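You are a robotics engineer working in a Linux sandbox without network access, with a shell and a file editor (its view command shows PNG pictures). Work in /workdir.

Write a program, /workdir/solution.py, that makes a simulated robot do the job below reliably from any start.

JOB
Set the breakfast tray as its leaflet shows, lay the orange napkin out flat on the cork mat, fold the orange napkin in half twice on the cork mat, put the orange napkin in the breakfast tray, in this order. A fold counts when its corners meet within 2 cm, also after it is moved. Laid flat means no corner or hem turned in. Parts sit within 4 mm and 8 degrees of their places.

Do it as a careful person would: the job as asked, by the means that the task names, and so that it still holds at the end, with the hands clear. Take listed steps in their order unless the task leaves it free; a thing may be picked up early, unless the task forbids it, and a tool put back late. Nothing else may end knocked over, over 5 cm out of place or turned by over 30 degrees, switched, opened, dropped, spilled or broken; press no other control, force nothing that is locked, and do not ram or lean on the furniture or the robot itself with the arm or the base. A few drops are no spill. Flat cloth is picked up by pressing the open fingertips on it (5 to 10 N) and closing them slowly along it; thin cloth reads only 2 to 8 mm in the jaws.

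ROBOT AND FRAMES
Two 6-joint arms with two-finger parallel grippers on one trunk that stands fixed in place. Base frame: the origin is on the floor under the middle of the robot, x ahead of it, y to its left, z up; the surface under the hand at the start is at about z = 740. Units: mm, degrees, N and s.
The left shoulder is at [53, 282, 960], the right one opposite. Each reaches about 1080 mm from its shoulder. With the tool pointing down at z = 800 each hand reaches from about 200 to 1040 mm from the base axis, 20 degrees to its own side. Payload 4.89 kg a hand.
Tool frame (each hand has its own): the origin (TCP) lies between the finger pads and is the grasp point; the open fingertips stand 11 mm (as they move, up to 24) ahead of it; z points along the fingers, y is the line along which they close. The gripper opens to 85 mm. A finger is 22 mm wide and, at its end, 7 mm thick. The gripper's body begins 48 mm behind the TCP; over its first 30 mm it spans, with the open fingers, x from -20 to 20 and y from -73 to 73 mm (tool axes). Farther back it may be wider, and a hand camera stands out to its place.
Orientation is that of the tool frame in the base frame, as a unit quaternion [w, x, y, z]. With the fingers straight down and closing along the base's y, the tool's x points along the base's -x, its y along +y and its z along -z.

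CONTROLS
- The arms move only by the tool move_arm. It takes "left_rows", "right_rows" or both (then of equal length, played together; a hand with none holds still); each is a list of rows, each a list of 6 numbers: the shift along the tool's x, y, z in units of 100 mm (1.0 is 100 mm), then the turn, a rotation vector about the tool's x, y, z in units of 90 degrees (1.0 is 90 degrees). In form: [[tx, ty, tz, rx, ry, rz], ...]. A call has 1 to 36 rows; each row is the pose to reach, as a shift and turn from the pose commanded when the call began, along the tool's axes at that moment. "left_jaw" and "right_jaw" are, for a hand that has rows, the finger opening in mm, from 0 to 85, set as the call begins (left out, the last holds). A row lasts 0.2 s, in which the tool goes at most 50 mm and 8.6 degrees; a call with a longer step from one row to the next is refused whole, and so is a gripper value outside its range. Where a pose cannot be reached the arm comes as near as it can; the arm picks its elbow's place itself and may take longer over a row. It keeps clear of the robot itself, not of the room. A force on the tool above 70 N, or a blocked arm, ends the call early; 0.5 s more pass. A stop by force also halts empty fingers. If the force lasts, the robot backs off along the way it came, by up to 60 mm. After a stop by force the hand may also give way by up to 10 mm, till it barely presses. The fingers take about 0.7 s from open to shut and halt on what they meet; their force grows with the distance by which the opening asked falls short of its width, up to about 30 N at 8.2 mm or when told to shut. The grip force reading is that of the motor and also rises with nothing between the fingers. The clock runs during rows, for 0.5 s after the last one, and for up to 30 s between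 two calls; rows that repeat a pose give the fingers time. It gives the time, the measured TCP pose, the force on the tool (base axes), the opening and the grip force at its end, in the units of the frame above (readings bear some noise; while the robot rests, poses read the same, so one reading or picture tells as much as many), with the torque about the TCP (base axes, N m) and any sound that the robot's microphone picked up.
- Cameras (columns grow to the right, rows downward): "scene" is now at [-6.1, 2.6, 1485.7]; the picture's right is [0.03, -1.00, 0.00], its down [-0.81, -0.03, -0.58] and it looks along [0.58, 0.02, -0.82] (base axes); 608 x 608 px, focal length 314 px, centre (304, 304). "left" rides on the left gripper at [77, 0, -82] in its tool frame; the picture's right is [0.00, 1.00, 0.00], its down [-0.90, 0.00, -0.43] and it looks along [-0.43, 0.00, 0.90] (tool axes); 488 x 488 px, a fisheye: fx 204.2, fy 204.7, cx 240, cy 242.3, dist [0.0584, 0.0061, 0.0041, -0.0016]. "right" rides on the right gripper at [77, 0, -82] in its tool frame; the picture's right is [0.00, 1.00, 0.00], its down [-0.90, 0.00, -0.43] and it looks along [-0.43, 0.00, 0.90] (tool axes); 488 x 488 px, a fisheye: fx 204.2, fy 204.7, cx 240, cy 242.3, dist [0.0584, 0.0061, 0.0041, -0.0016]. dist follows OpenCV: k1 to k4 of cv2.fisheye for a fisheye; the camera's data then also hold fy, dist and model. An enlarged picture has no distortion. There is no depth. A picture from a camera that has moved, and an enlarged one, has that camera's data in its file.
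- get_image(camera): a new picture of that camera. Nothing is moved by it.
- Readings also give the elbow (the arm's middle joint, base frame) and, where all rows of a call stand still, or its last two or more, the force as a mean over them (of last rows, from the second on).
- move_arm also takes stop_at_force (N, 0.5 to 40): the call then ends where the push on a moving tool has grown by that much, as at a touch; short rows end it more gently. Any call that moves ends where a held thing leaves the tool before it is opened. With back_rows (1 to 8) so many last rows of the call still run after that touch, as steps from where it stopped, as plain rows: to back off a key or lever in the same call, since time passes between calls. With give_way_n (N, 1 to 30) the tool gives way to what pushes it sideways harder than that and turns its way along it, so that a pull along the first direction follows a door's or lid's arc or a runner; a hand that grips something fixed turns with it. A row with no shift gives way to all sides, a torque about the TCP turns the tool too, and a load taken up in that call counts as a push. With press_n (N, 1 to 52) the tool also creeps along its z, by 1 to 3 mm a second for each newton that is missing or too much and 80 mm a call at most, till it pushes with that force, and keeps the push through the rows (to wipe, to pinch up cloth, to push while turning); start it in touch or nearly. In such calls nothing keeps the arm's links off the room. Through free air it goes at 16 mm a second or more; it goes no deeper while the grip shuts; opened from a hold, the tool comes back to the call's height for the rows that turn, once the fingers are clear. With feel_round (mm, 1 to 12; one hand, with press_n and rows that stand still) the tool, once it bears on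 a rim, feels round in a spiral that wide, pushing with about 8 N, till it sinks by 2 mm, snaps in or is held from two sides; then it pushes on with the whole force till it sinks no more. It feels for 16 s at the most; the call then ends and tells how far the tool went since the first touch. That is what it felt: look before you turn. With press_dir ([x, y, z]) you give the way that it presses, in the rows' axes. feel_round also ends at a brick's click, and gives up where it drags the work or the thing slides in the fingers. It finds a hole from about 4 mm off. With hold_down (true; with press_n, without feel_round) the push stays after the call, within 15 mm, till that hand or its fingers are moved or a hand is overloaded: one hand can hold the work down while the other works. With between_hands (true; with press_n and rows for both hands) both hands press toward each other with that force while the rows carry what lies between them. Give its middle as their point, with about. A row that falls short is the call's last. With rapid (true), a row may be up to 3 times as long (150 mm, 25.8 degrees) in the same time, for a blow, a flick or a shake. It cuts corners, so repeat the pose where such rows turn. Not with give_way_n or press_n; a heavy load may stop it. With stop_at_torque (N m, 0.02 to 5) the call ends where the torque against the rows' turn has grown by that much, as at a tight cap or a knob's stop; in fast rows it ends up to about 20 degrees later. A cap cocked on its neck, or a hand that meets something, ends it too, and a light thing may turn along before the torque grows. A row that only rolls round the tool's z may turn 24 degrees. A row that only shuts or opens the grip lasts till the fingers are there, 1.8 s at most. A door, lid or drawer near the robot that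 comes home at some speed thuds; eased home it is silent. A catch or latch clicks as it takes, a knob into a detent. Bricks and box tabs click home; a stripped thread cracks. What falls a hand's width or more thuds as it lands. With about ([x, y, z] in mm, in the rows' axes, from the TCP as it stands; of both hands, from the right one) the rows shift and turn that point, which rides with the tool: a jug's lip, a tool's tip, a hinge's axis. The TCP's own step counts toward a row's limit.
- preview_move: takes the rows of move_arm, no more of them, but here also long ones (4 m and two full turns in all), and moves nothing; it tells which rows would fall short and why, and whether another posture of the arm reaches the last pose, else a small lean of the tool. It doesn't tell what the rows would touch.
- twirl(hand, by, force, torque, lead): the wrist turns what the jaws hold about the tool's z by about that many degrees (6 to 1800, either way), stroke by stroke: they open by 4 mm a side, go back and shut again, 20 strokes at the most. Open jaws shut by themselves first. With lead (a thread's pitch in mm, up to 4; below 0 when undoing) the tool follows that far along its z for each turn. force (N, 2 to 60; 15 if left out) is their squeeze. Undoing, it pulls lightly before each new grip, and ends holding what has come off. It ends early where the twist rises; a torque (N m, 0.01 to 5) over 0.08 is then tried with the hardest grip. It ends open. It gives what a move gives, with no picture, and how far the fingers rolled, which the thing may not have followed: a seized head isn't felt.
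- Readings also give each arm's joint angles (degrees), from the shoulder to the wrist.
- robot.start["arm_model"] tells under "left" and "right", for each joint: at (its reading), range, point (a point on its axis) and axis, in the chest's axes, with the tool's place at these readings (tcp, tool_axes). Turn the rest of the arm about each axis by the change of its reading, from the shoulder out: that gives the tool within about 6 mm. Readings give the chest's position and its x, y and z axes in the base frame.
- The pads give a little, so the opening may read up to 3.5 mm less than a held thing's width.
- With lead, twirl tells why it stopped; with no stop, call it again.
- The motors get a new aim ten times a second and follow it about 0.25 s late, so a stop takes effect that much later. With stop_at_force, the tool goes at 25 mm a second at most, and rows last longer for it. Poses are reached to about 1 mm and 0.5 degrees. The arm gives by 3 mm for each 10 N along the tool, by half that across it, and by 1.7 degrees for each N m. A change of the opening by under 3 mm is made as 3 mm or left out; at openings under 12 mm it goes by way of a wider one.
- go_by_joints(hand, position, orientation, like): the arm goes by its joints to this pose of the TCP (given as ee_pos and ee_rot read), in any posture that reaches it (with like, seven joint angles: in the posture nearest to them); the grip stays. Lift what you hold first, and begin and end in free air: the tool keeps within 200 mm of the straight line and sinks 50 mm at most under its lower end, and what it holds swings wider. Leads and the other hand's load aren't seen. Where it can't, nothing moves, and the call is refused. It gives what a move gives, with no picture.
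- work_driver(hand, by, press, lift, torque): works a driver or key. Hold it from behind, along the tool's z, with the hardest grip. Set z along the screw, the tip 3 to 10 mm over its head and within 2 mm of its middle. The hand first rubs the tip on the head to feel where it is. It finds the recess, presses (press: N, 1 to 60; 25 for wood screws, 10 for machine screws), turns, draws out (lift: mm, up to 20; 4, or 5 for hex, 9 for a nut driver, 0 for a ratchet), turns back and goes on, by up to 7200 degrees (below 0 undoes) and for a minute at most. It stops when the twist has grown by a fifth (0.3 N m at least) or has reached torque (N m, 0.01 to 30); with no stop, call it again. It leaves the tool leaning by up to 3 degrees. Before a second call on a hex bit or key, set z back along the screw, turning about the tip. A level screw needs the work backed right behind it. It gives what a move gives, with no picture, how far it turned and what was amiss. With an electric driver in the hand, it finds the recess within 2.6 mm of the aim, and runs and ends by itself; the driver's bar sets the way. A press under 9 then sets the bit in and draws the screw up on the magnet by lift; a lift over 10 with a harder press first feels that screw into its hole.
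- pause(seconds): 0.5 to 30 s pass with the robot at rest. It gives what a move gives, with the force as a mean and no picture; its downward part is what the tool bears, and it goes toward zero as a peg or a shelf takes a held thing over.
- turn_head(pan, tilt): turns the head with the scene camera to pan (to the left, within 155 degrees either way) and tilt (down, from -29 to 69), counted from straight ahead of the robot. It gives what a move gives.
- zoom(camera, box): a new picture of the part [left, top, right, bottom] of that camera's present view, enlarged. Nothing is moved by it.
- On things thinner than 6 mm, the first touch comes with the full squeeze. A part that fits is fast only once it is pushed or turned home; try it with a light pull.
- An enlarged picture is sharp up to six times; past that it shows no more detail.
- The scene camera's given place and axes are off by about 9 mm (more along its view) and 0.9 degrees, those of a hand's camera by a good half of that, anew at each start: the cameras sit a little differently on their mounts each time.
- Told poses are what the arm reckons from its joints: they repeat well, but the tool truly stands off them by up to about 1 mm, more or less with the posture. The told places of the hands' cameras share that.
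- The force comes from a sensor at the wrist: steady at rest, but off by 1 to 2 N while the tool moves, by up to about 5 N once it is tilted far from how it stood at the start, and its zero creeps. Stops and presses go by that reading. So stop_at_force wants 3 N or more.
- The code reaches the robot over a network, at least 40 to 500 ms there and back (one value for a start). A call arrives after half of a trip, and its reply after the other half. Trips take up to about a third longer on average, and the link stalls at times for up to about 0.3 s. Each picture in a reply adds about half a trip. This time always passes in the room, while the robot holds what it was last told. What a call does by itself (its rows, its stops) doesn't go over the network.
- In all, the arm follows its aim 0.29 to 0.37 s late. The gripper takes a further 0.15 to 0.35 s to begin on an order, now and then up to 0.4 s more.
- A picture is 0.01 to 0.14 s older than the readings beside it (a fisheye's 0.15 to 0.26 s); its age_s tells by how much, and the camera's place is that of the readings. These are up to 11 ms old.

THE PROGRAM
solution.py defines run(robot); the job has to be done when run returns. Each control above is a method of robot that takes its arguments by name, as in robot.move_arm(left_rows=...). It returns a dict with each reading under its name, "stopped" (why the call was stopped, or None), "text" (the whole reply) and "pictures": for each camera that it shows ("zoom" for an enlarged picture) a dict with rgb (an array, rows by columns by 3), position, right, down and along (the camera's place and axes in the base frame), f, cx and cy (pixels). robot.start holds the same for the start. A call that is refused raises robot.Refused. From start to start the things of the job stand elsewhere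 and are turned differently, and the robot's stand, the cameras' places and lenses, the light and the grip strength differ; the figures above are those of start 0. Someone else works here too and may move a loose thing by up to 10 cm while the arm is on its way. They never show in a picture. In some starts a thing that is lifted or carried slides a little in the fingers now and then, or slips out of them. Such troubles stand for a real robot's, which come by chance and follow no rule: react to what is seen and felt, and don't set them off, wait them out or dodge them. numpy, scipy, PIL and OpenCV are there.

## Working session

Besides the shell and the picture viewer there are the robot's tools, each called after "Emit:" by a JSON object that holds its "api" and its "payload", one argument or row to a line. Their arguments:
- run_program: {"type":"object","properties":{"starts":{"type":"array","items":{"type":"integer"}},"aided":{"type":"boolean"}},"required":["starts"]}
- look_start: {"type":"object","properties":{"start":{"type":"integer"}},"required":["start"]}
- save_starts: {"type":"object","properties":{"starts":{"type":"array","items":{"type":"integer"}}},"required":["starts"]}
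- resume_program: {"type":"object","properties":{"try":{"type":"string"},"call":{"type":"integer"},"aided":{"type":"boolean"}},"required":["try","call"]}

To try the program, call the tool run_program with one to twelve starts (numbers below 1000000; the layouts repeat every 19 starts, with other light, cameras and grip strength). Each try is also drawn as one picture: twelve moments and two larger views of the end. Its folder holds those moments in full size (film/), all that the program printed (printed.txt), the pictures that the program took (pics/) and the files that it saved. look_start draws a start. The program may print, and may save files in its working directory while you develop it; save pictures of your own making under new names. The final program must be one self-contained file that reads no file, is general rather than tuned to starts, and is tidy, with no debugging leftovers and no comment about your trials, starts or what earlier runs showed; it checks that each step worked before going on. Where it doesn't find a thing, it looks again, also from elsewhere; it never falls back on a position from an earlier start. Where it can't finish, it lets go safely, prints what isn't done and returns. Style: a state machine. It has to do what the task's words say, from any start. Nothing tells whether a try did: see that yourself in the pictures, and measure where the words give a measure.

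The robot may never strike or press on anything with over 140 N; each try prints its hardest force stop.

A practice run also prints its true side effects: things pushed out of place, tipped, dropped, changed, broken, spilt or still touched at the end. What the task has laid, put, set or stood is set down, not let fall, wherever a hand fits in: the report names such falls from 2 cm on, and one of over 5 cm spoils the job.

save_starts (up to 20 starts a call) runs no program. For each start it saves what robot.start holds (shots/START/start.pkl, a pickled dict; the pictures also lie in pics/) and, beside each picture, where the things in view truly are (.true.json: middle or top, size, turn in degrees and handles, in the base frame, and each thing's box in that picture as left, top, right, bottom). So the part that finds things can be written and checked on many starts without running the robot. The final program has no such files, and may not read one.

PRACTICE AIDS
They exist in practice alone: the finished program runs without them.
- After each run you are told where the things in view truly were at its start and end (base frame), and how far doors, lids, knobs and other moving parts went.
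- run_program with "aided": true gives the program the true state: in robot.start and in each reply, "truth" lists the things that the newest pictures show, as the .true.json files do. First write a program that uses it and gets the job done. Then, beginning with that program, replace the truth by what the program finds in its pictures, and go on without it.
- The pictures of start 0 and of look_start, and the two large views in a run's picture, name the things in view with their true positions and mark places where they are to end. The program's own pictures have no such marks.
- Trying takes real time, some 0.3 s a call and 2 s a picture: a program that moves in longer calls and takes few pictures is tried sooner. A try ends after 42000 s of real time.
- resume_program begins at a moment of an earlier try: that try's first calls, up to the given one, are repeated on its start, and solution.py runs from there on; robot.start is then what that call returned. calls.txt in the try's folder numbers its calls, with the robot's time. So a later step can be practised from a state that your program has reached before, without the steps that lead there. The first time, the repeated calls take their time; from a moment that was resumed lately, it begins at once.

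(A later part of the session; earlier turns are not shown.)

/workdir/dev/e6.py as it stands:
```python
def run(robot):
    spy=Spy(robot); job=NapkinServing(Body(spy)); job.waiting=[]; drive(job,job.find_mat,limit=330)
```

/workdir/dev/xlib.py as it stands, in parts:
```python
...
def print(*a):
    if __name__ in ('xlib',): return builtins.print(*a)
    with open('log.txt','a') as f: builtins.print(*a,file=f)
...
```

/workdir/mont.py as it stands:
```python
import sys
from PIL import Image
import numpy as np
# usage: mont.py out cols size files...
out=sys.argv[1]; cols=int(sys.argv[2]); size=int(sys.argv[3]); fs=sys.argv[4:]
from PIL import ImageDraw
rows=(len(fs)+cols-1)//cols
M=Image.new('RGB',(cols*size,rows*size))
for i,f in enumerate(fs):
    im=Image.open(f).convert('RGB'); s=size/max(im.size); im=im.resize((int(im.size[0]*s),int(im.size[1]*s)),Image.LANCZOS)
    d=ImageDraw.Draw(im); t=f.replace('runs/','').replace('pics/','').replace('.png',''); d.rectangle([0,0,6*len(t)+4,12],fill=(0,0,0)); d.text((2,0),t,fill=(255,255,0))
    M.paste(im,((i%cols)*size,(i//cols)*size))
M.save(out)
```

```bash
cd /workdir
sed -i 's/limit=170/limit=330/' dev/e6.py
sed -i "s/if n.startswith(('fold','serve','inspect'))/if n.startswith(('fold_once','check_s','inspect'))/" dev/dbg.py
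cat > sm.py <<'E'
import sys,glob,re
# compact story of each try: states, pinch readings, openness
for d in sorted(glob.glob('runs/%s_*'%sys.argv[1]),key=lambda d:int(re.findall(r'start(\d+)',d)[0])):
    o=[]; op=''; last=''
    for l in open(d+'/log.txt'):
        if l.startswith('STATE'): o.append((op and '(%s)'%op[1:])+' '+l.split()[1]); op=''
        elif 'jaw=0.0' in l and 'press_n' in l:
            if min(map(float,re.findall(r' o(-?[\d.]+)',l)))<1: o.append('[miss]')
        elif l.startswith('     nap'): op=l.split()[-2]
        elif l.startswith('RESULT') and 'd01' in l and 'inspect' not in l:
            v=sorted(map(float,l.rsplit('[',1)[1].strip(']\n').split())); o.append('{%.0f,%.0f}'%(v[0],v[1]) if 'once' in l else '{%.0f}'%v[-1])
        elif 'TEXT' in l and ('left the' in l or 'reach' in l or 'short' in l or 'stopped' in l.lower()): o.append('!'+('L' if 'left the' in l else 'R' if 'reach' in l else 'S'))
        elif 'Error' in l or 'Stuck' in l: o.append(l.strip()[:80])
        if l.startswith('  ['): last=l.split(']')[0]
    print(d[5:],last,''.join(o).replace('inspect_napkin','INS').replace('take_','').replace('draw_out','draw').replace(' find_mat','').replace(' find_tray','').replace(' calibrate_cameras','').replace('_napkin','').replace('_part',''))
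E
./mk p1_base.py p2_see.py p3_parts.py p4_cloth.py p5_body.py p6_tray.py p7_napkin.py dbg.py e6.py
```

```text
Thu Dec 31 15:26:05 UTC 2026
```

Emit:
{"api": "run_program", "payload": {
  "starts": [0,1,2,5,10,11,14,17],
  "aided": true
}}

```text
start 0: the program ran to its end; ended at 333 s after 143 calls; force stops 0; side effects: bt napkin is still touched; picture: runs/021_start0/film.png
truly, at the start (base frame, mm): egg cup middle [620.0, -327.0, 763.0], turned -99.0 degrees; boiled egg middle [646.0, -480.0, 767.0], turned 27.0 degrees; salt pot middle [620.0, -168.0, 768.0], turned 9.0 degrees; pepper pot middle [616.0, -104.0, 768.0], turned 99.0 degrees; little jam jar middle [578.0, -243.0, 762.0], turned 9.0 degrees; orange napkin middle [728.0, 420.0, 760.0], its own corners [[690.0, 433.0, 743.0], [741.0, 335.0, 743.0], [768.0, 535.0, 752.0], [696.0, 510.0, 740.0]], 22% lying open; cork mat top [763.0, 125.0, 743.0], turned -90.0 degrees; breakfast tray top [788.0, -220.0, 746.0], turned -90.0 degrees; egg ring middle [606.0, -402.0, 746.0], turned -90.0 degrees; breakfast tray middle [788.0, -260.0, 752.0], turned -90.0 degrees
truly, at the end (base frame, mm): egg cup middle [620.0, -327.0, 763.0], turned -99.0 degrees; boiled egg middle [646.0, -480.0, 767.0], turned 27.0 degrees; salt pot middle [620.0, -168.0, 768.0], turned 9.0 degrees; pepper pot middle [616.0, -104.0, 768.0], turned 99.0 degrees; little jam jar middle [578.0, -243.0, 762.0], turned 9.0 degrees; orange napkin middle [639.0, 276.0, 750.0], its own corners [[518.0, 182.0, 747.0], [675.0, 152.0, 744.0], [699.0, 232.0, 744.0], [596.0, 419.0, 741.0]], 60% lying open; cork mat top [763.0, 125.0, 743.0], turned -90.0 degrees; breakfast tray top [788.0, -220.0, 746.0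], turned -90.0 degrees; egg ring middle [606.0, -402.0, 746.0], turned -90.0 degrees

start 1: the program ran to its end; ended at 346 s after 137 calls; force stops 0; side effects: bt napkin is still touched; picture: runs/021_start1/film.png
truly, at the start (base frame, mm): egg cup middle [499.0, -271.0, 763.0], turned -81.0 degrees; boiled egg middle [517.0, -383.0, 771.0], turned -94.0 degrees; salt pot middle [513.0, -181.0, 768.0], turned -163.0 degrees; pepper pot middle [530.0, -61.0, 768.0], turned -5.0 degrees; little jam jar middle [514.0, -457.0, 762.0], turned 66.0 degrees; orange napkin middle [657.0, 454.0, 758.0], its own corners [[615.0, 467.0, 745.0], [640.0, 379.0, 741.0], [657.0, 536.0, 756.0], [644.0, 545.0, 741.0]], 20% lying open; cork mat top [663.0, 175.0, 743.0], turned -90.0 degrees; breakfast tray top [688.0, -170.0, 746.0], turned -90.0 degrees; breakfast tray middle [688.0, -210.0, 752.0], turned -90.0 degrees; breakfast tray leaflet middle [981.0, -174.0, 873.0], turned -92.0 degrees; egg ring middle [517.0, -383.0, 746.0], turned -94.0 degrees
truly, at the end (base frame, mm): egg cup middle [499.0, -271.0, 763.0], turned -81.0 degrees; boiled egg middle [517.0, -383.0, 771.0], turned -94.0 degrees; salt pot middle [513.0, -181.0, 768.0], turned -163.0 degrees; pepper pot middle [530.0, -61.0, 768.0], turned -5.0 degrees; little jam jar middle [514.0, -457.0, 762.0], turned 66.0 degrees; orange napkin middle [520.0, 325.0, 753.0], its own corners [[485.0, 270.0, 744.0], [452.0, 421.0, 753.0], [637.0, 373.0, 749.0], [547.0, 224.0, 744.0]], 34% lying open; cork mat top [663.0, 175.0, 743.0], turned -90.0 degrees; breakfast tray top [688.0, -170.0, 746.0], turned -90.0 degrees; brownie middle [588.0, -762.0, 762.0], turned -87.0 degrees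; egg ring middle [517.0, -383.0, 746.0], turned -94.0 degrees

start 2: the program ran to its end; ended at 334 s after 131 calls; force stops 0; side effects: bt napkin is still touched; picture: runs/021_start2/film.png
truly, at the start (base frame, mm): egg cup middle [447.0, -326.0, 763.0], turned 118.0 degrees; boiled egg middle [447.0, -642.0, 767.0], turned 97.0 degrees; salt pot middle [469.0, -488.0, 768.0], turned 155.0 degrees; pepper pot middle [407.0, -242.0, 768.0], turned 135.0 degrees; little jam jar middle [456.0, -409.0, 762.0], turned 104.0 degrees; orange napkin middle [592.0, 258.0, 761.0], its own corners [[566.0, 282.0, 741.0], [604.0, 178.0, 743.0], [542.0, 284.0, 741.0], [581.0, 364.0, 741.0]], 19% lying open; cork mat top [613.0, -25.0, 743.0], turned -90.0 degrees; breakfast tray top [638.0, -370.0, 746.0], turned -90.0 degrees; egg ring middle [456.0, -552.0, 746.0], turned -90.0 degrees; breakfast tray middle [638.0, -410.0, 752.0], turned -90.0 degrees
truly, at the end (base frame, mm): egg cup middle [447.0, -326.0, 763.0], turned 118.0 degrees; salt pot middle [469.0, -488.0, 768.0], turned 155.0 degrees; pepper pot middle [407.0, -242.0, 768.0], turned 135.0 degrees; little jam jar middle [456.0, -409.0, 762.0], turned 104.0 degrees; orange napkin middle [539.0, -17.0, 745.0], its own corners [[689.0, 128.0, 744.0], [414.0, 119.0, 743.0], [390.0, -156.0, 750.0], [678.0, -165.0, 747.0]], 96% lying open; cork mat top [613.0, -25.0, 743.0], turned -90.0 degrees; breakfast tray top [638.0, -370.0, 746.0], turned -90.0 degrees; breakfast tray middle [638.0, -410.0, 752.0], turned -90.0 degrees; egg ring middle [456.0, -552.0, 746.0], turned -90.0 degrees

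start 5: the program ran to its end; ended at 346 s after 147 calls; force stops 0; side effects: bt napkin is still touched; picture: runs/021_start5/film.png
truly, at the start (base frame, mm): egg cup middle [664.0, -596.0, 763.0], turned -92.0 degrees; boiled egg middle [548.0, -504.0, 771.0], turned -95.0 degrees; salt pot middle [573.0, -223.0, 768.0], turned 11.0 degrees; pepper pot middle [561.0, -445.0, 768.0], turned 94.0 degrees; little jam jar middle [560.0, -346.0, 762.0], turned -82.0 degrees; orange napkin middle [692.0, 333.0, 762.0], its own corners [[673.0, 370.0, 742.0], [653.0, 260.0, 742.0], [642.0, 349.0, 786.0], [725.0, 424.0, 741.0]], 18% lying open; cork mat top [713.0, 25.0, 743.0], turned -90.0 degrees; breakfast tray top [738.0, -320.0, 746.0], turned -90.0 degrees; egg ring middle [548.0, -504.0, 746.0], turned -95.0 degrees; breakfast tray middle [738.0, -360.0, 752.0], turned -90.0 degrees
truly, at the end (base frame, mm): egg cup middle [664.0, -596.0, 763.0], turned -92.0 degrees; boiled egg middle [548.0, -504.0, 771.0], turned -95.0 degrees; salt pot middle [573.0, -223.0, 768.0], turned 11.0 degrees; pepper pot middle [561.0, -445.0, 768.0], turned 94.0 degrees; little jam jar middle [560.0, -346.0, 762.0], turned -82.0 degrees; orange napkin middle [575.0, 239.0, 751.0], its own corners [[508.0, 267.0, 741.0], [578.0, 373.0, 754.0], [708.0, 178.0, 749.0], [553.0, 111.0, 750.0]], 51% lying open; cork mat top [713.0, 25.0, 743.0], turned -90.0 degrees; breakfast tray top [738.0, -320.0, 746.0], turned -90.0 degrees; egg ring middle [548.0, -504.0, 746.0], turned -95.0 degrees

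start 10: the program ran to its end; ended at 343 s after 163 calls; force stops 1, the hardest at 90 N; side effects: bt napkin is still touched; picture: runs/021_start10/film.png
truly, at the start (base frame, mm): egg cup middle [304.0, -320.0, 763.0], turned -86.0 degrees; boiled egg middle [357.0, -513.0, 767.0], turned -100.0 degrees; salt pot middle [276.0, -90.0, 768.0], turned -67.0 degrees; pepper pot middle [273.0, -212.0, 768.0], turned 132.0 degrees; little jam jar middle [332.0, -235.0, 762.0], turned -95.0 degrees; orange napkin middle [419.0, 458.0, 762.0], its own corners [[398.0, 476.0, 741.0], [432.0, 374.0, 743.0], [368.0, 499.0, 754.0], [419.0, 560.0, 741.0]], 17% lying open; cork mat top [463.0, 125.0, 743.0], turned -90.0 degrees; breakfast tray top [488.0, -220.0, 746.0], turned -90.0 degrees; breakfast tray middle [488.0, -260.0, 752.0], turned -90.0 degrees; breakfast tray leaflet middle [796.0, -89.0, 873.0], turned -82.0 degrees; egg ring middle [306.0, -402.0, 746.0], turned -90.0 degrees
truly, at the end (base frame, mm): egg cup middle [304.0, -320.0, 763.0], turned -86.0 degrees; boiled egg middle [357.0, -513.0, 767.0], turned -100.0 degrees; salt pot middle [276.0, -90.0, 768.0], turned -67.0 degrees; pepper pot middle [273.0, -212.0, 768.0], turned 132.0 degrees; little jam jar middle [332.0, -235.0, 762.0], turned -95.0 degrees; orange napkin middle [399.0, 363.0, 752.0], its own corners [[501.0, 385.0, 741.0], [424.0, 309.0, 763.0], [332.0, 279.0, 760.0], [365.0, 334.0, 768.0]], 24% lying open; cork mat top [463.0, 125.0, 743.0], turned -90.0 degrees; breakfast tray top [488.0, -220.0, 746.0], turned -90.0 degrees; lemon square middle [488.0, -812.0, 762.0], turned -92.0 degrees; brownie middle [388.0, -812.0, 762.0], turned -87.0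 degrees; egg ring middle [306.0, -402.0, 746.0], turned -90.0 degrees

start 11: the program ran to its end; ended at 342 s after 141 calls; force stops 0; side effects: bt napkin is still touched; picture: runs/021_start11/film.png
truly, at the start (base frame, mm): egg cup middle [749.0, -420.0, 763.0], turned -77.0 degrees; boiled egg middle [675.0, -278.0, 767.0], turned -47.0 degrees; salt pot middle [633.0, -57.0, 768.0], turned -101.0 degrees; pepper pot middle [627.0, -119.0, 768.0], turned -100.0 degrees; little jam jar middle [645.0, -186.0, 762.0], turned -13.0 degrees; orange napkin middle [843.0, 474.0, 759.0], its own corners [[812.0, 479.0, 743.0], [851.0, 384.0, 742.0], [792.0, 528.0, 764.0], [805.0, 546.0, 741.0]], 20% lying open; cork mat top [813.0, 175.0, 743.0], turned -90.0 degrees; breakfast tray top [838.0, -170.0, 746.0], turned -90.0 degrees; egg ring middle [656.0, -352.0, 746.0], turned -90.0 degrees; breakfast tray middle [838.0, -210.0, 752.0], turned -90.0 degrees
truly, at the end (base frame, mm): salt pot middle [633.0, -57.0, 768.0], turned -101.0 degrees; pepper pot middle [627.0, -119.0, 768.0], turned -100.0 degrees; orange napkin middle [895.0, 182.0, 748.0], its own corners [[746.0, 54.0, 751.0], [920.0, 180.0, 748.0], [1007.0, 326.0, 755.0], [945.0, 79.0, 752.0]], 48% lying open; cork mat top [813.0, 175.0, 743.0], turned -90.0 degrees; breakfast tray top [838.0, -170.0, 746.0], turned -90.0 degrees; breakfast tray middle [838.0, -210.0, 752.0], turned -90.0 degrees; breakfast tray leaflet middle [1103.0, -239.0, 873.0], turned -94.0 degrees

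start 14: the program ran to its end; ended at 333 s after 162 calls; force stops 0; side effects: bt napkin is still touched; picture: runs/021_start14/film.png
truly, at the start (base frame, mm): egg cup middle [248.0, -669.0, 763.0], turned -108.0 degrees; boiled egg middle [295.0, -572.0, 767.0], turned 139.0 degrees; salt pot middle [380.0, -494.0, 768.0], turned -135.0 degrees; pepper pot middle [352.0, -542.0, 768.0], turned -121.0 degrees; little jam jar middle [320.0, -634.0, 762.0], turned -144.0 degrees; orange napkin middle [854.0, -250.0, 763.0], its own corners [[865.0, -211.0, 741.0], [785.0, -297.0, 743.0], [850.0, -216.0, 767.0], [958.0, -195.0, 741.0]], 20% lying open; cork mat top [663.0, -486.0, 743.0], turned -135.0 degrees; breakfast tray top [437.0, -748.0, 746.0], turned -135.0 degrees; egg ring middle [180.0, -748.0, 746.0], turned -135.0 degrees; breakfast tray middle [409.0, -776.0, 752.0], turned -135.0 degrees; lemon square middle [18.0, -1167.0, 762.0], turned -137.0 degrees; brownie middle [-52.0, -1096.0, 762.0], turned -132.0 degrees; breakfast tray leaflet middle [596.0, -1009.0, 873.0], turned -132.0 degrees
truly, at the end (base frame, mm): egg cup middle [248.0, -669.0, 763.0], turned -108.0 degrees; boiled egg middle [295.0, -572.0, 767.0], turned 139.0 degrees; salt pot middle [380.0, -494.0, 768.0], turned -135.0 degrees; pepper pot middle [352.0, -542.0, 768.0], turned -121.0 degrees; little jam jar middle [320.0, -634.0, 762.0], turned -144.0 degrees; orange napkin middle [615.0, -475.0, 755.0], its own corners [[476.0, -402.0, 760.0], [573.0, -615.0, 752.0], [691.0, -500.0, 744.0], [693.0, -321.0, 753.0]], 62% lying open; cork mat top [663.0, -486.0, 743.0], turned -135.0 degrees; breakfast tray top [437.0, -748.0, 746.0], turned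 -135.0 degrees; breakfast tray middle [409.0, -776.0, 752.0], turned -135.0 degrees; breakfast tray leaflet middle [596.0, -1009.0, 873.0], turned -132.0 degrees; egg ring middle [180.0, -748.0, 746.0], turned -135.0 degrees

start 17: the program ran to its end; ended at 334 s after 144 calls; force stops 0; side effects: none; picture: runs/021_start17/film.png
truly, at the start (base frame, mm): egg cup middle [545.0, -356.0, 763.0], turned -94.0 degrees; boiled egg middle [584.0, -555.0, 767.0], turned 112.0 degrees; salt pot middle [558.0, -161.0, 768.0], turned 160.0 degrees; pepper pot middle [528.0, -221.0, 768.0], turned -87.0 degrees; little jam jar middle [541.0, -290.0, 762.0], turned -92.0 degrees; orange napkin middle [702.0, 375.0, 759.0], its own corners [[662.0, 389.0, 741.0], [683.0, 289.0, 742.0], [725.0, 470.0, 754.0], [678.0, 458.0, 741.0]], 22% lying open; cork mat top [713.0, 75.0, 743.0], turned -90.0 degrees; breakfast tray top [738.0, -270.0, 746.0], turned -90.0 degrees; egg ring middle [556.0, -452.0, 746.0], turned -90.0 degrees; breakfast tray middle [738.0, -310.0, 752.0], turned -90.0 degrees
truly, at the end (base frame, mm): boiled egg middle [584.0, -555.0, 767.0], turned 112.0 degrees; salt pot middle [558.0, -161.0, 768.0], turned 160.0 degrees; pepper pot middle [528.0, -221.0, 768.0], turned -87.0 degrees; little jam jar middle [541.0, -290.0, 762.0], turned -92.0 degrees; orange napkin middle [688.0, 73.0, 744.0], its own corners [[545.0, -76.0, 745.0], [834.0, -67.0, 751.0], [831.0, 218.0, 756.0], [543.0, 216.0, 744.0]], 100% lying open; cork mat top [713.0, 75.0, 743.0], turned -90.0 degrees; breakfast tray top [738.0, -270.0, 746.0], turned -90.0 degrees; breakfast tray leaflet middle [1051.0, -318.0, 873.0], turned -91.0 degrees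; breakfast tray middle [738.0, -310.0, 752.0], turned -90.0 degrees
```

```bash
cd /workdir; python3 sm.py 021
```

```text
021_start0   [143 332.7s r2639 (.22) choose find INS heap(.23) draw(.32) tail(.32) draw(.4) edge[miss](.41) INS(.41) heap(.36) draw(.21) tail(.22) draw(.56) tail(.54) draw(.52) tail(.52) draw(.57) tail(.56) draw(.47) tail(.46) draw(.64) tail
021_start1   [137 346.1s r2602 (.2) choose find INS heap(.21) draw(.24) tail(.22) draw(.64) tail(.63) draw(.49) tail(.46) draw(.46) tail(.44) draw(.51) tail(.49) draw(.43) tail(.42) draw(.42) tail(.43) draw(.36) tail
021_start2   [131 333.9s r2175 (.19) choose find INS heap(.2) draw(.29) tail(.29) draw(.59) edge[miss]!L(.62) INS(.63) hem(.84) INS(.86) hem(.91) INS(.91) hem(.93) INS(.93) hem(.91) INS(.92) hem(.9) INS hem
021_start5   [147 346.2s r2688 (.18) choose find INS heap(.19) draw(.28) tail!L[miss](.28) draw(.35) INS(.35) heap(.31) draw(.23) tail(.22) draw(.44) tail(.42) draw(.4) tail(.38) draw(.5) tail(.48) draw(.57) tail(.56) draw(.48) tail(.46) draw(.52) tail
021_start10   [163 342.4s r2875 (.17) choose find INS heap(.16) draw(.27) tail(.27) draw(.37) tail(.38) draw(.41) tail!S(.4) draw(.47) tail(.48) draw(.49) tail(.46) draw(.34) tail(.35) draw(.5) edge!R(.39) INS(.39) INS heap(.37) draw(.24) tail
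021_start11   [141 341.6s r2951 (.2) choose find INS heap(.16) draw(.21) tail(.22) draw(.38) tail(.38) draw(.39) tail(.36) draw(.29) tail(.29) draw(.46) tail(.46) draw(.38) tail(.38) draw(.45) edge
021_start14   [162 333.0s r2850 (.2) choose find INS heap(.17) draw(.2) tail(.2) draw(.33) tail(.31) draw(.29) tail(.29) draw(.33) tail(.33) draw(.35) tail(.34) draw(.44) edge[miss](.41) INS(.45) heap(.39) draw(.25) tail(.25) draw(.47) tail(.46) draw(.48) tail(.48) draw
021_start17   [144 333.4s r2633 (.22) choose find INS heap(.22) draw(.33) tail(.31) draw(.62) edge[miss](.64) INS(.64) heap(.57) draw(.3) tail(.28) draw(.36) tail(.37) draw(.49) edge(.98) INS(.97) hem(.98) INS hem
```

```bash
cd /workdir; ./lg 021_start1 | sed -n '/STATE take_tail/,$p' | head -62 | cut -c1-150; python3 mont.py pics/m.png 6 260 $(ls runs/021_start1/c*.jpg | sed -n 3,14p) $(ls runs/021_start11/c*.jpg | sed -n 3,14p)
```

```text
STATE take_tail
 [31 72.8s] l=2 l_jaw=50.0 | l [467,444,773] o49.9 g0.0 
 nap [[498,338,744],[597,320,746],[478,464,741],[413,396,735]] 0.25 795.0
 [32 74.5s] l=3 | l [467,444,828] o49.9 g0.0 
 nap [[498,338,744],[597,320,746],[478,465,741],[413,395,734]] 0.25 795.0
 [33 80.5s] r=25 r_jaw=50.0 l=25 l_jaw=50.0 | l [576,330,872] o49.9 g0.0 | r [459,-582,1120] o50.4 g0.1 
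 -> cloth 4 area 0.072 
 [35 83.4s] l=5 | l [580,330,769] o49.9 g0.0 
 [36 85.0s] press_n=7.0 l=3 | l [581,330,764] o50.4 g0.8 
 [37 86.5s] press_n=7.0 l=3 l_jaw=33.3 | l [576,334,766] o34.0 g1.7 
 nap [[498,338,744],[588,325,746],[478,465,741],[413,395,734]] 0.25 795.0
 [38 88.8s] press_n=7.0 l=3 l_jaw=16.7 | l [567,339,767] o15.2 g0.1 
 nap [[498,338,744],[570,334,748],[478,465,741],[413,395,734]] 0.24 795.0
 [39 90.4s] press_n=7.0 l=3 l_jaw=0.0 | l [560,343,768] o2.1 g42.8 
 nap [[498,338,744],[558,340,750],[478,465,741],[413,395,734]] 0.22 795.0
STATE draw_out
 [40 92.5s] l=4 | l [558,344,913] o2.1 g43.1 
 nap [[500,337,746],[556,341,895],[493,466,741],[408,407,733]] 0.22 903.0
 [41 98.5s] l=25 | l [469,441,791] o2.1 g42.3 
 nap [[428,209,686],[465,439,773],[685,306,744],[623,166,749]] 0.65 782.0
 [42 99.9s] l=2 | l [466,445,772] o2.1 g43.0 
 nap [[445,208,686],[463,442,754],[684,309,744],[623,166,749]] 0.63 774.0
 [43 106.2s] r=24 r_jaw=85.0 | r [645,228,977] o85.1 g0.1 
 nap [[443,207,686],[463,443,754],[684,309,744],[623,166,749]] 0.64 773.0
 -> cloth 5 area 0.593 [([439,196],82),([691,313],101),([623,167],91)]
STATE take_tail
 [45 109.1s] l=2 l_jaw=50.0 | l [466,445,772] o50.4 g0.0 
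 nap [[446,207,686],[457,458,755],[684,309,744],[623,166,749]] 0.65 773.0
 [46 110.8s] l=3 | l [467,445,829] o50.4 g0.0 
 [47 116.8s] r=25 r_jaw=50.0 l=25 l_jaw=50.0 | l [618,187,874] o50.4 g0.2 | r [460,-583,1119] o50.4 g0.1 
 -> cloth 6 area 0.067 
 [49 119.7s] l=5 | l [619,184,768] o50.4 g0.0 
 nap [[446,207,686],[457,458,755],[684,309,744],[624,166,749]] 0.65 773.0
 [50 121.3s] press_n=7.0 l=3 | l [620,184,764] o50.8 g1.5 
 [51 123.0s] press_n=7.0 l=3 l_jaw=33.3 | l [617,191,767] o32.0 g2.4 
 nap [[446,207,686],[457,458,755],[684,309,745],[618,181,751]] 0.65 772.0
 [52 124.6s] press_n=7.0 l=3 l_jaw=16.7 | l [615,198,768] o16.3 g0.6 
 nap [[446,207,686],[458,458,755],[684,309,745],[612,193,752]] 0.64 772.0
 [53 126.4s] press_n=7.0 l=3 l_jaw=0.0 | l [612,206,768] o2.3 g42.7 
 nap [[446,207,686],[457,458,755],[683,309,745],[607,206,753]] 0.63 772.0
STATE draw_out
 [54 128.6s] l=4 | l [612,209,912] o2.3 g42.6 
 nap [[434,167,718],[491,415,755],[726,274,751],[607,208,897]] 0.59 909.0
 [55 134.3s] l=23 | l [468,442,790] o2.3 g43.1 
 nap [[500,221,766],[640,206,750],[569,307,747],[464,439,775]] 0.48 787.0
 [56 135.8s] l=2 | l [466,444,773] o2.3 g42.9 
 nap [[499,223,765],[638,206,751],[568,316,752],[462,442,758]] 0.49 776.0
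 [57 142.2s] r=24 r_jaw=85.0 | r [647,227,981] o85.1 g0.1 
 nap [[500,224,766],[638,206,751],[567,317,752],[462,442,757]] 0.49 774.0
 -> cloth 7 area 0.484 [([492,228],121),([473,453],117),([652,384],120)]
STATE take_tail
 [59 145.7s] l=2 l_jaw=50.0 | l [467,445,773] o49.7 g0.1 
 nap [[500,223,765],[638,206,751],[567,317,752],[461,446,763]] 0.49 771.0
 [60 147.3s] l=3 | l [466,445,829] o49.7 g0.1 
 nap [[500,223,766],[638,206,751],[567,317,752],[459,456,759]] 0.49 775.0
 [61 153.3s] r=25 r_jaw=50.0 l=25 l_jaw=50.0 | l [625,223,873] o49.7 g0.0 | r [461,-583,1118] o49.9 g0.1 
 -> cloth 8 area 0.088 
 [63 156.2s] l=5 | l [630,223,769] o49.7 g0.1 
 [64 157.8s] press_n=7.0 l=3 | l [630,223,764] o49.9 g1.2 
 [65 159.5s] press_n=7.0 l=3 l_jaw=33.3 | l [627,228,766] o33.6 g2.0 
 nap [[497,220,765],[630,215,754],[570,316,752],[459,455,759]] 0.49 774.0
 [66 161.7s] press_n=7.0 l=3 l_jaw=16.7 | l [621,236,767] o14.0 g0.8 
```

View /workdir/pics/m.png

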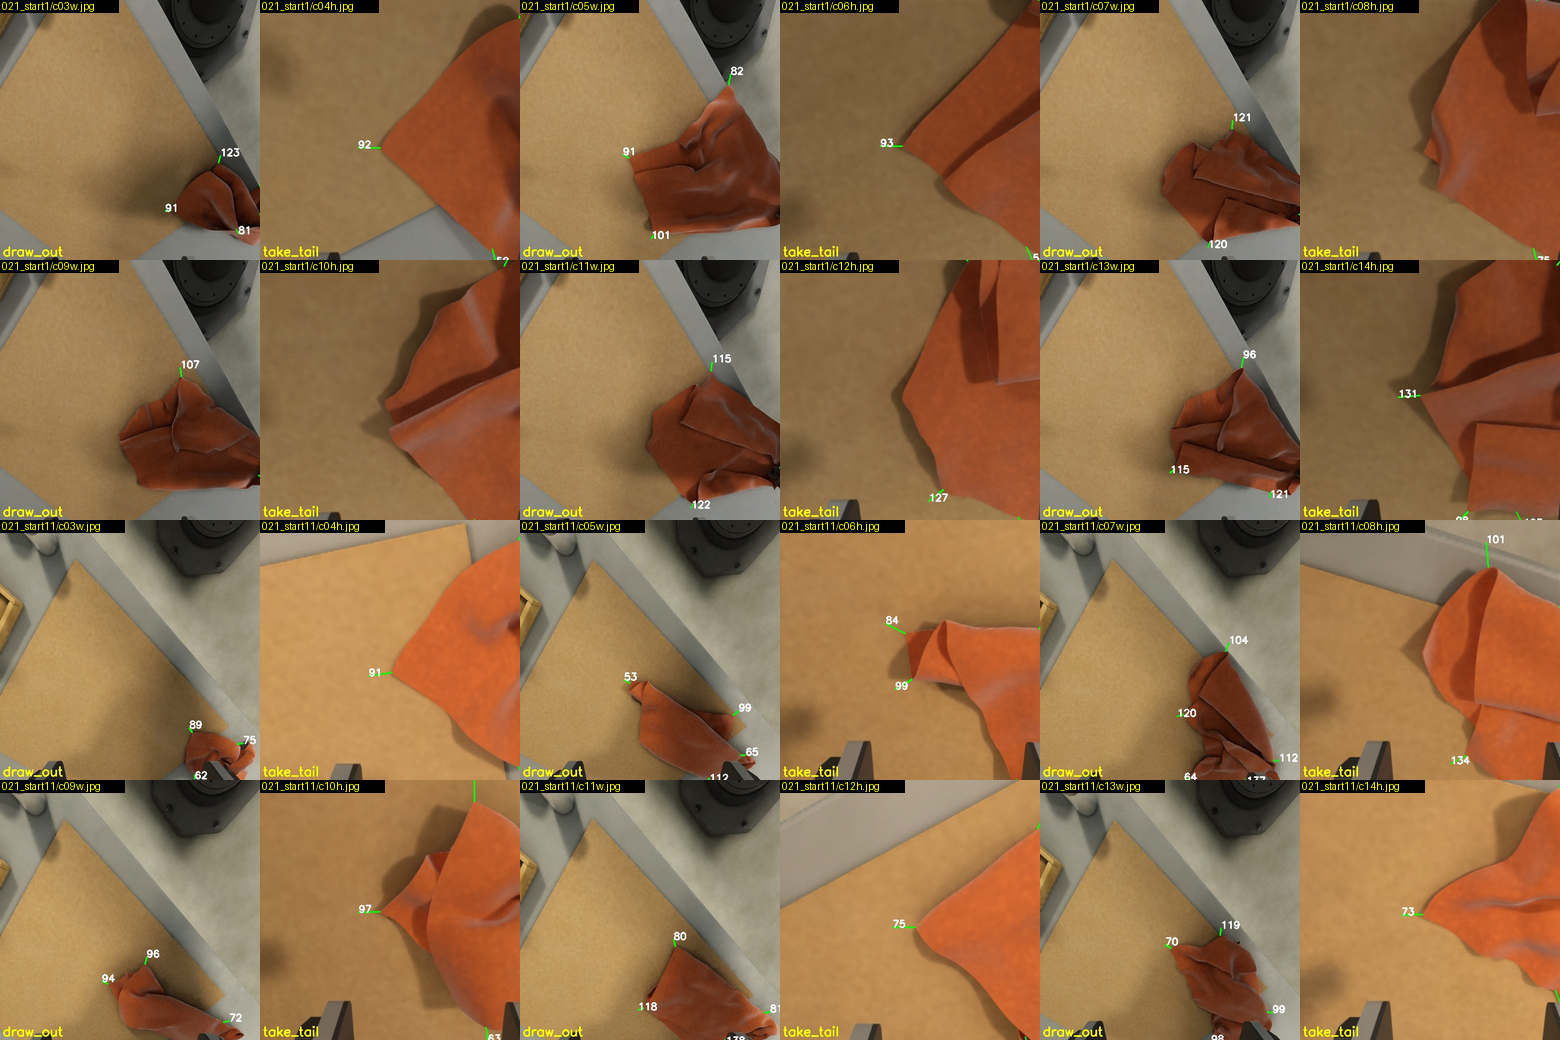

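```bash
cd /workdir; grep -h RESULT runs/021_start2/log.txt runs/021_start17/log.txt | cut -c23-150; ls runs/021_start17/c*.jpg | wc -l; python3 mont.py pics/m.png 6 260 $(ls runs/021_start2/c*.jpg | sed -n 5,16p) $(ls runs/021_start17/c*.jpg | sed -n '5,7p;12,20p')
```

```text
sides [143.5 110.7 124.5 230.2] gaps [24.6  0.8 20.7 29.6] | open 0.19 top 796.0 z [741. 743. 741. 741.] d01,12,23,30,02,13 [110
sides [278.1 305.4 180.6 350. ] gaps [ 1.7 33.8 16.  59.7] | open 0.63 top 768.0 z [744. 749. 744. 744.] d01,12,23,30,02,13 [202
sides [241.3 287.3 305.8 287.2] gaps [4.6 7.3 5.1 2.2] | open 0.86 top 774.0 z [755. 753. 766. 744.] d01,12,23,30,02,13 [286.7 2
sides [250.9 293.  301.3 294.2] gaps [ 5.1 15.2  2.2  0.5] | open 0.91 top 757.0 z [753. 751. 744. 744.] d01,12,23,30,02,13 [289
sides [293.3 279.9 278.8 300.3] gaps [ 0.4  4.8 12.3  6.3] | open 0.93 top 759.0 z [758. 744. 744. 750.] d01,12,23,30,02,13 [285
sides [291.2 292.9 259.7 299.6] gaps [ 3.4  4.2 12.1  4.7] | open 0.92 top 759.0 z [744. 745. 744. 750.] d01,12,23,30,02,13 [264
sides [284.3 291.1 262.  301.6] gaps [ 3.2  2.6 13.3  5.1] | open 0.9 top 762.0 z [744. 744. 744. 755.] d01,12,23,30,02,13 [232.
sides [156.7 194.6  87.4 177.8] gaps [36.2  1.9 10.  19.7] | open 0.22 top 797.0 z [741. 742. 754. 741.] d01,12,23,30,02,13 [102
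sides [235.5 166.9 365.8 320.9] gaps [ 2.4 10.1 71.5 10.1] | open 0.64 top 766.0 z [757. 760. 749. 751.] d01,12,23,30,02,13 [207
sides [300.8 299.7 299.9 307.1] gaps [ 5.   2.4  4.8 26.6] | open 0.97 top 756.0 z [745. 744. 752. 744.] d01,12,23,30,02,13 [261
sides [305.7 304.4 306.2 300.4] gaps [17.3  5.2  2.   5.4] | open 0.98 top 763.0 z [749. 763. 744. 752.] d01,12,23,30,02,13 [270
17
```

View /workdir/pics/m.png

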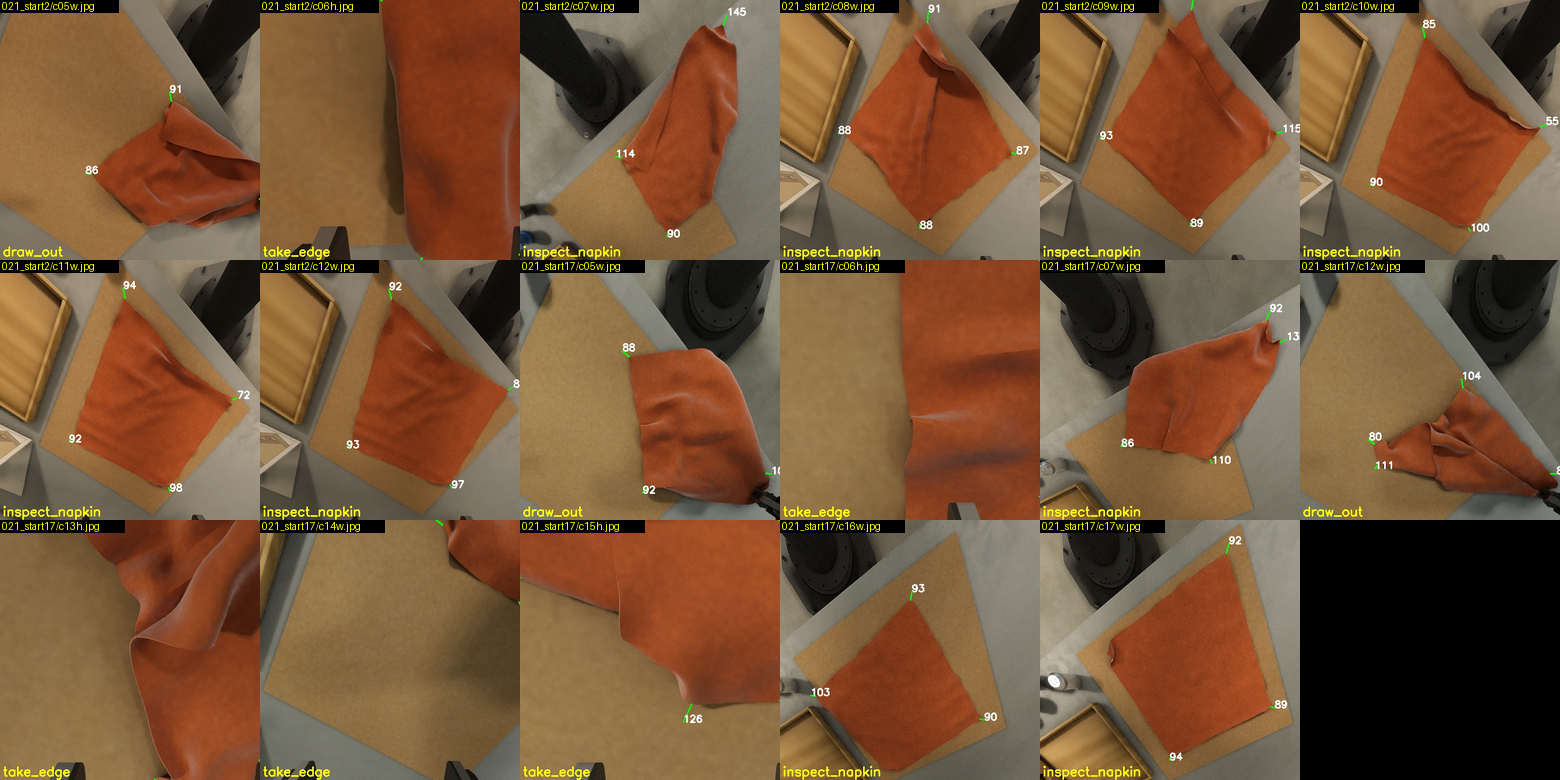

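```bash
cd /workdir; grep -H 'calibrate (' runs/021_start*/log.txt | sed 's/runs.021_//; s/.log.txt: *-> calibrate//; s/\(\.[0-9]\)[0-9]*/\1/g' | cut -c1-260; for s in 17 2 0; do ./lg 021_start$s | sed -n '/STATE take_edge/,$p' | head -14 | cut -c1-120; done; grep -B3 -A2 'TEXT' runs/021_start10/log.txt | cut -c1-220 | head -24
```

```text
start0 ({'left': [3.1, -1.3, -10.5, -0.0, -0.3, -0.1], 'right': [-1.6, 5.0, -6.9, -0.2, -0.1, -0.1], 'scene': [-6.7, -3.0, -3.5, 0.2, -0.1, -0.0]}, [763.2, 123.7, -0.2], [787.4, -261.6, -0.2], np.float64(1.0))
start1 ({'left': [2.5, 3.7, 3.3, 0.5, 0.3, 0.2], 'right': [5.1, 2.1, -2.3, -0.1, 0.0, 0.1], 'scene': [-8.6, -1.0, -4.9, 1.2, -0.4, -0.1]}, [663.0, 176.0, 0.1], [688.6, -209.7, 0.1], np.float64(1.0))
start10 ({'left': [1.5, 4.0, 8.2, 0.1, -0.5, 0.1], 'right': [-1.5, 3.2, 0.3, -0.4, 0.2, -0.5], 'scene': [-2.5, 0.8, 4.5, -0.3, 0.3, 0.1]}, [462.3, 125.6, 0.1], [488.0, -259.9, 0.1], np.float64(1.0))
start11 ({'left': [-1.9, -1.6, -9.3, -0.5, 0.3, -0.1], 'right': [-2.2, 3.2, 15.2, -0.6, -0.6, 0.0], 'scene': [-3.6, 7.9, -27.2, 0.2, 0.6, 0.4]}, [813.2, 174.2, -0.2], [836.9, -211.4, -0.2], np.float64(1.0))
start14 ({'left': [1.0, -1.8, 2.8, 0.1, 0.2, -0.3], 'right': [2.0, 3.0, -1.4, 0.1, 0.1, -0.2], 'scene': [-3.1, -0.1, -2.4, -0.3, -0.1, 0.3]}, [662.9, -487.4, -45.0], [407.6, -777.5, -45.0], np.float64(1.0))
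start17 ({'left': [3.5, 2.6, -15.6, 0.2, -0.0, -0.6], 'right': [3.8, 1.8, -10.0, -0.0, 0.2, -0.2], 'scene': [-3.1, 5.5, -15.6, -0.3, 0.2, -0.5]}, [712.1, 75.7, 0.3], [738.4, -309.9, 0.2], np.float64(1.0))
start2 ({'left': [0.4, 6.6, -8.1, -0.0, -0.1, -0.2], 'right': [4.7, 0.4, -2.0, -0.5, -0.6, 0.2], 'scene': [6.7, -0.3, -13.2, 0.9, 0.8, -0.0]}, [612.7, -24.8, -0.1], [636.8, -410.4, -0.1], np.float64(1.0))
start5 ({'left': [1.7, 1.6, -6.2, -0.3, -0.3, -0.1], 'right': [4.5, 4.1, 5.8, -0.0, 0.0, -0.4], 'scene': [0.7, 9.7, 1.5, -0.0, -0.0, 0.6]}, [713.0, 24.1, -0.1], [737.0, -361.5, -0.1], np.float64(1.0))
STATE take_edge
 [45 98.6s] r=8 r_jaw=50.0 | r [633,82,874] o50.1 g0.0 
 nap [[575,179,755],[544,374,756],[680,168,744],[562,18,752]] 0.62 784.0
 -> cloth 6 area 0.110 
 [47 101.0s] r=5 | r [634,82,769] o50.4 g0.1 
 nap [[575,178,755],[544,374,756],[680,168,744],[565,20,752]] 0.61 784.0
 [48 102.5s] press_n=7.0 r=3 | r [634,83,766] o51.2 g1.8 
 nap [[573,176,757],[544,374,756],[681,169,744],[565,21,752]] 0.61 784.0
 [49 103.9s] press_n=7.0 r=3 r_jaw=33.3 | r [639,79,769] o34.5 g1.8 
 nap [[573,175,758],[544,374,756],[681,168,744],[569,18,751]] 0.62 782.0
 [50 105.3s] press_n=7.0 r=3 r_jaw=16.7 | r [645,73,770] o17.2 g1.8 
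 nap [[574,175,758],[544,374,756],[679,168,744],[576,11,751]] 0.64 775.0
 [51 106.8s] press_n=7.0 r=3 r_jaw=0.0 | r [651,67,769] o0.0 g15.4 
 nap [[573,174,759],[545,374,756],[680,171,753],[580,8,752]] 0.64 767.0
STATE take_edge
 [45 107.7s] r=10 r_jaw=50.0 | r [609,88,874] o50.0 g0.0 
 -> cloth 6 area 0.124 
 [47 110.6s] r=5 | r [646,89,768] o50.5 g0.1 
 nap [[509,135,744],[412,283,756],[493,50,754],[624,-9,744]] 0.6 782.0
 [48 112.1s] press_n=7.0 r=3 | r [646,89,765] o51.3 g2.1 
 nap [[508,135,744],[412,283,756],[493,49,754],[628,-4,744]] 0.6 779.0
 [49 113.7s] press_n=7.0 r=3 r_jaw=33.3 | r [652,90,768] o34.3 g2.0 
 nap [[510,135,744],[412,283,756],[491,47,748],[644,-2,744]] 0.63 775.0
 [50 115.3s] press_n=7.0 r=3 r_jaw=16.7 | r [661,91,769] o17.3 g2.0 
 nap [[518,134,744],[412,283,756],[507,57,744],[661,0,744]] 0.65 771.0
 [51 117.4s] press_n=7.0 r=3 r_jaw=0.0 | r [670,89,767] o0.0 g17.7 
 TEXT stopped in row 3 (right hand): the held thing left the tool; the commanded pose is now the measured one
 nap [[518,137,744],[412,283,756],[507,61,744],[665,15,744]] 0.62 768.0
STATE take_edge
 [45 99.8s] r=16 r_jaw=50.0 | r [598,170,874] o50.0 g0.1 
 nap [[566,186,750],[605,425,752],[682,223,744],[636,89,755]] 0.4 782.0
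 -> cloth 6 area 0.124 
 [47 102.4s] r=5 | r [596,172,768] o50.4 g0.1 
 nap [[566,186,749],[605,424,752],[682,222,744],[632,89,754]] 0.4 778.0
 [48 103.8s] press_n=7.0 r=3 | r [596,172,766] o50.8 g1.6 
 nap [[566,186,749],[604,424,752],[682,223,744],[631,90,755]] 0.4 778.0
 [49 105.3s] press_n=7.0 r=3 r_jaw=33.3 | r [590,168,768] o34.4 g2.5 
 nap [[563,187,750],[604,424,752],[682,222,744],[636,88,751]] 0.39 780.0
 [50 106.7s] press_n=7.0 r=3 r_jaw=16.7 | r [584,163,769] o17.2 g1.7 
 nap [[555,190,744],[604,424,752],[682,222,744],[636,81,751]] 0.4 780.0
 [51 108.2s] press_n=7.0 r=3 r_jaw=0.0 | r [576,158,768] o0.0 g23.0 
 nap [[541,197,741],[604,424,752],[682,222,744],[632,74,746]] 0.41 781.0
  [65 129.4s r951] move_arm press_n=7.0 l_rows=3 l_jaw=33.3 | l [340.3, 155.7, 766.7] o34.1 g1.7 F[-1.9, -1.8, 8.3]
     nap [[466, 179, 744], [364, 134, 747], [528, 278, 751], [418, 407, 767]] 0.42 771.0
  [66 131.4s r970] move_arm press_n=7.0 l_rows=3 l_jaw=16.7 | l [342.5, 164.1, 768.4] o16.1 g0.0 F[-0.1, 0.2, 2.0]
     TEXT stops so far: 1, the hardest at 90 N
     TEXT stopped in row 3 (left hand): the force on the tool passed its limit at 90 N (the readings are from after the stop); the commanded pose is now the measured one
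     nap [[467, 179, 744], [360, 146, 746], [528, 278, 751], [418, 407, 767]] 0.41 770.0
  [67 133.3s r994] move_arm press_n=7.0 l_rows=3 l_jaw=0.0 | l [343.9, 172.6, 768.7] o2.3 g33.7 F[0.2, 0.1, 1.4]
     TEXT stops so far: 1, the hardest at 90 N
     nap [[467, 179, 744], [364, 167, 751], [528, 278, 751], [418, 407, 767]] 0.4 770.0
STATE draw_out
  [68 135.0s r1013] move_arm l_rows=4 | l [343.4, 172.8, 913.6] o2.3 g34.1 F[-0.7, 0.3, -0.9]
     TEXT stops so far: 1, the hardest at 90 N
     nap [[418, 143, 784], [363, 167, 896], [492, 214, 752], [366, 364, 765]] 0.3 912.0
  [69 140.6s r1071] move_arm l_rows=24 | l [421.8, 393.0, 791.8] o2.3 g33.3 F[-0.5, -0.5, -0.2]
     TEXT stops so far: 1, the hardest at 90 N
     nap [[548, 326, 760], [443, 391, 774], [485, 162, 744], [380, 125, 750]] 0.46 791.0
  [70 141.7s r1084] move_arm l_rows=2 | l [421.4, 397.5, 773.0] o2.3 g33.2 F[-0.3, -0.6, 2.2]
     TEXT stops so far: 1, the hardest at 90 N
     nap [[548, 326, 761], [443, 395, 755], [484, 163, 744], [380, 126, 751]] 0.47 772.0
  [71 147.5s r1151] move_arm r_rows=22 r_jaw=85.0 | r [466.5, 168.9, 980.1] o85.3 g0.0 F[-0.1, 0.2, -0.5]
     TEXT stops so far: 1, the hardest at 90 N
  [72 147.5s r1154] zoom camera=right PIC20
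    -> cloth 9 area 0.399 [([378.0, 127.0], 99), ([303.0, 177.0], 106), ([373.0, 366.0], 111), ([535.0, 301.0], 82), ([483.0, 165.0], 85)]
STATE take_tail
```

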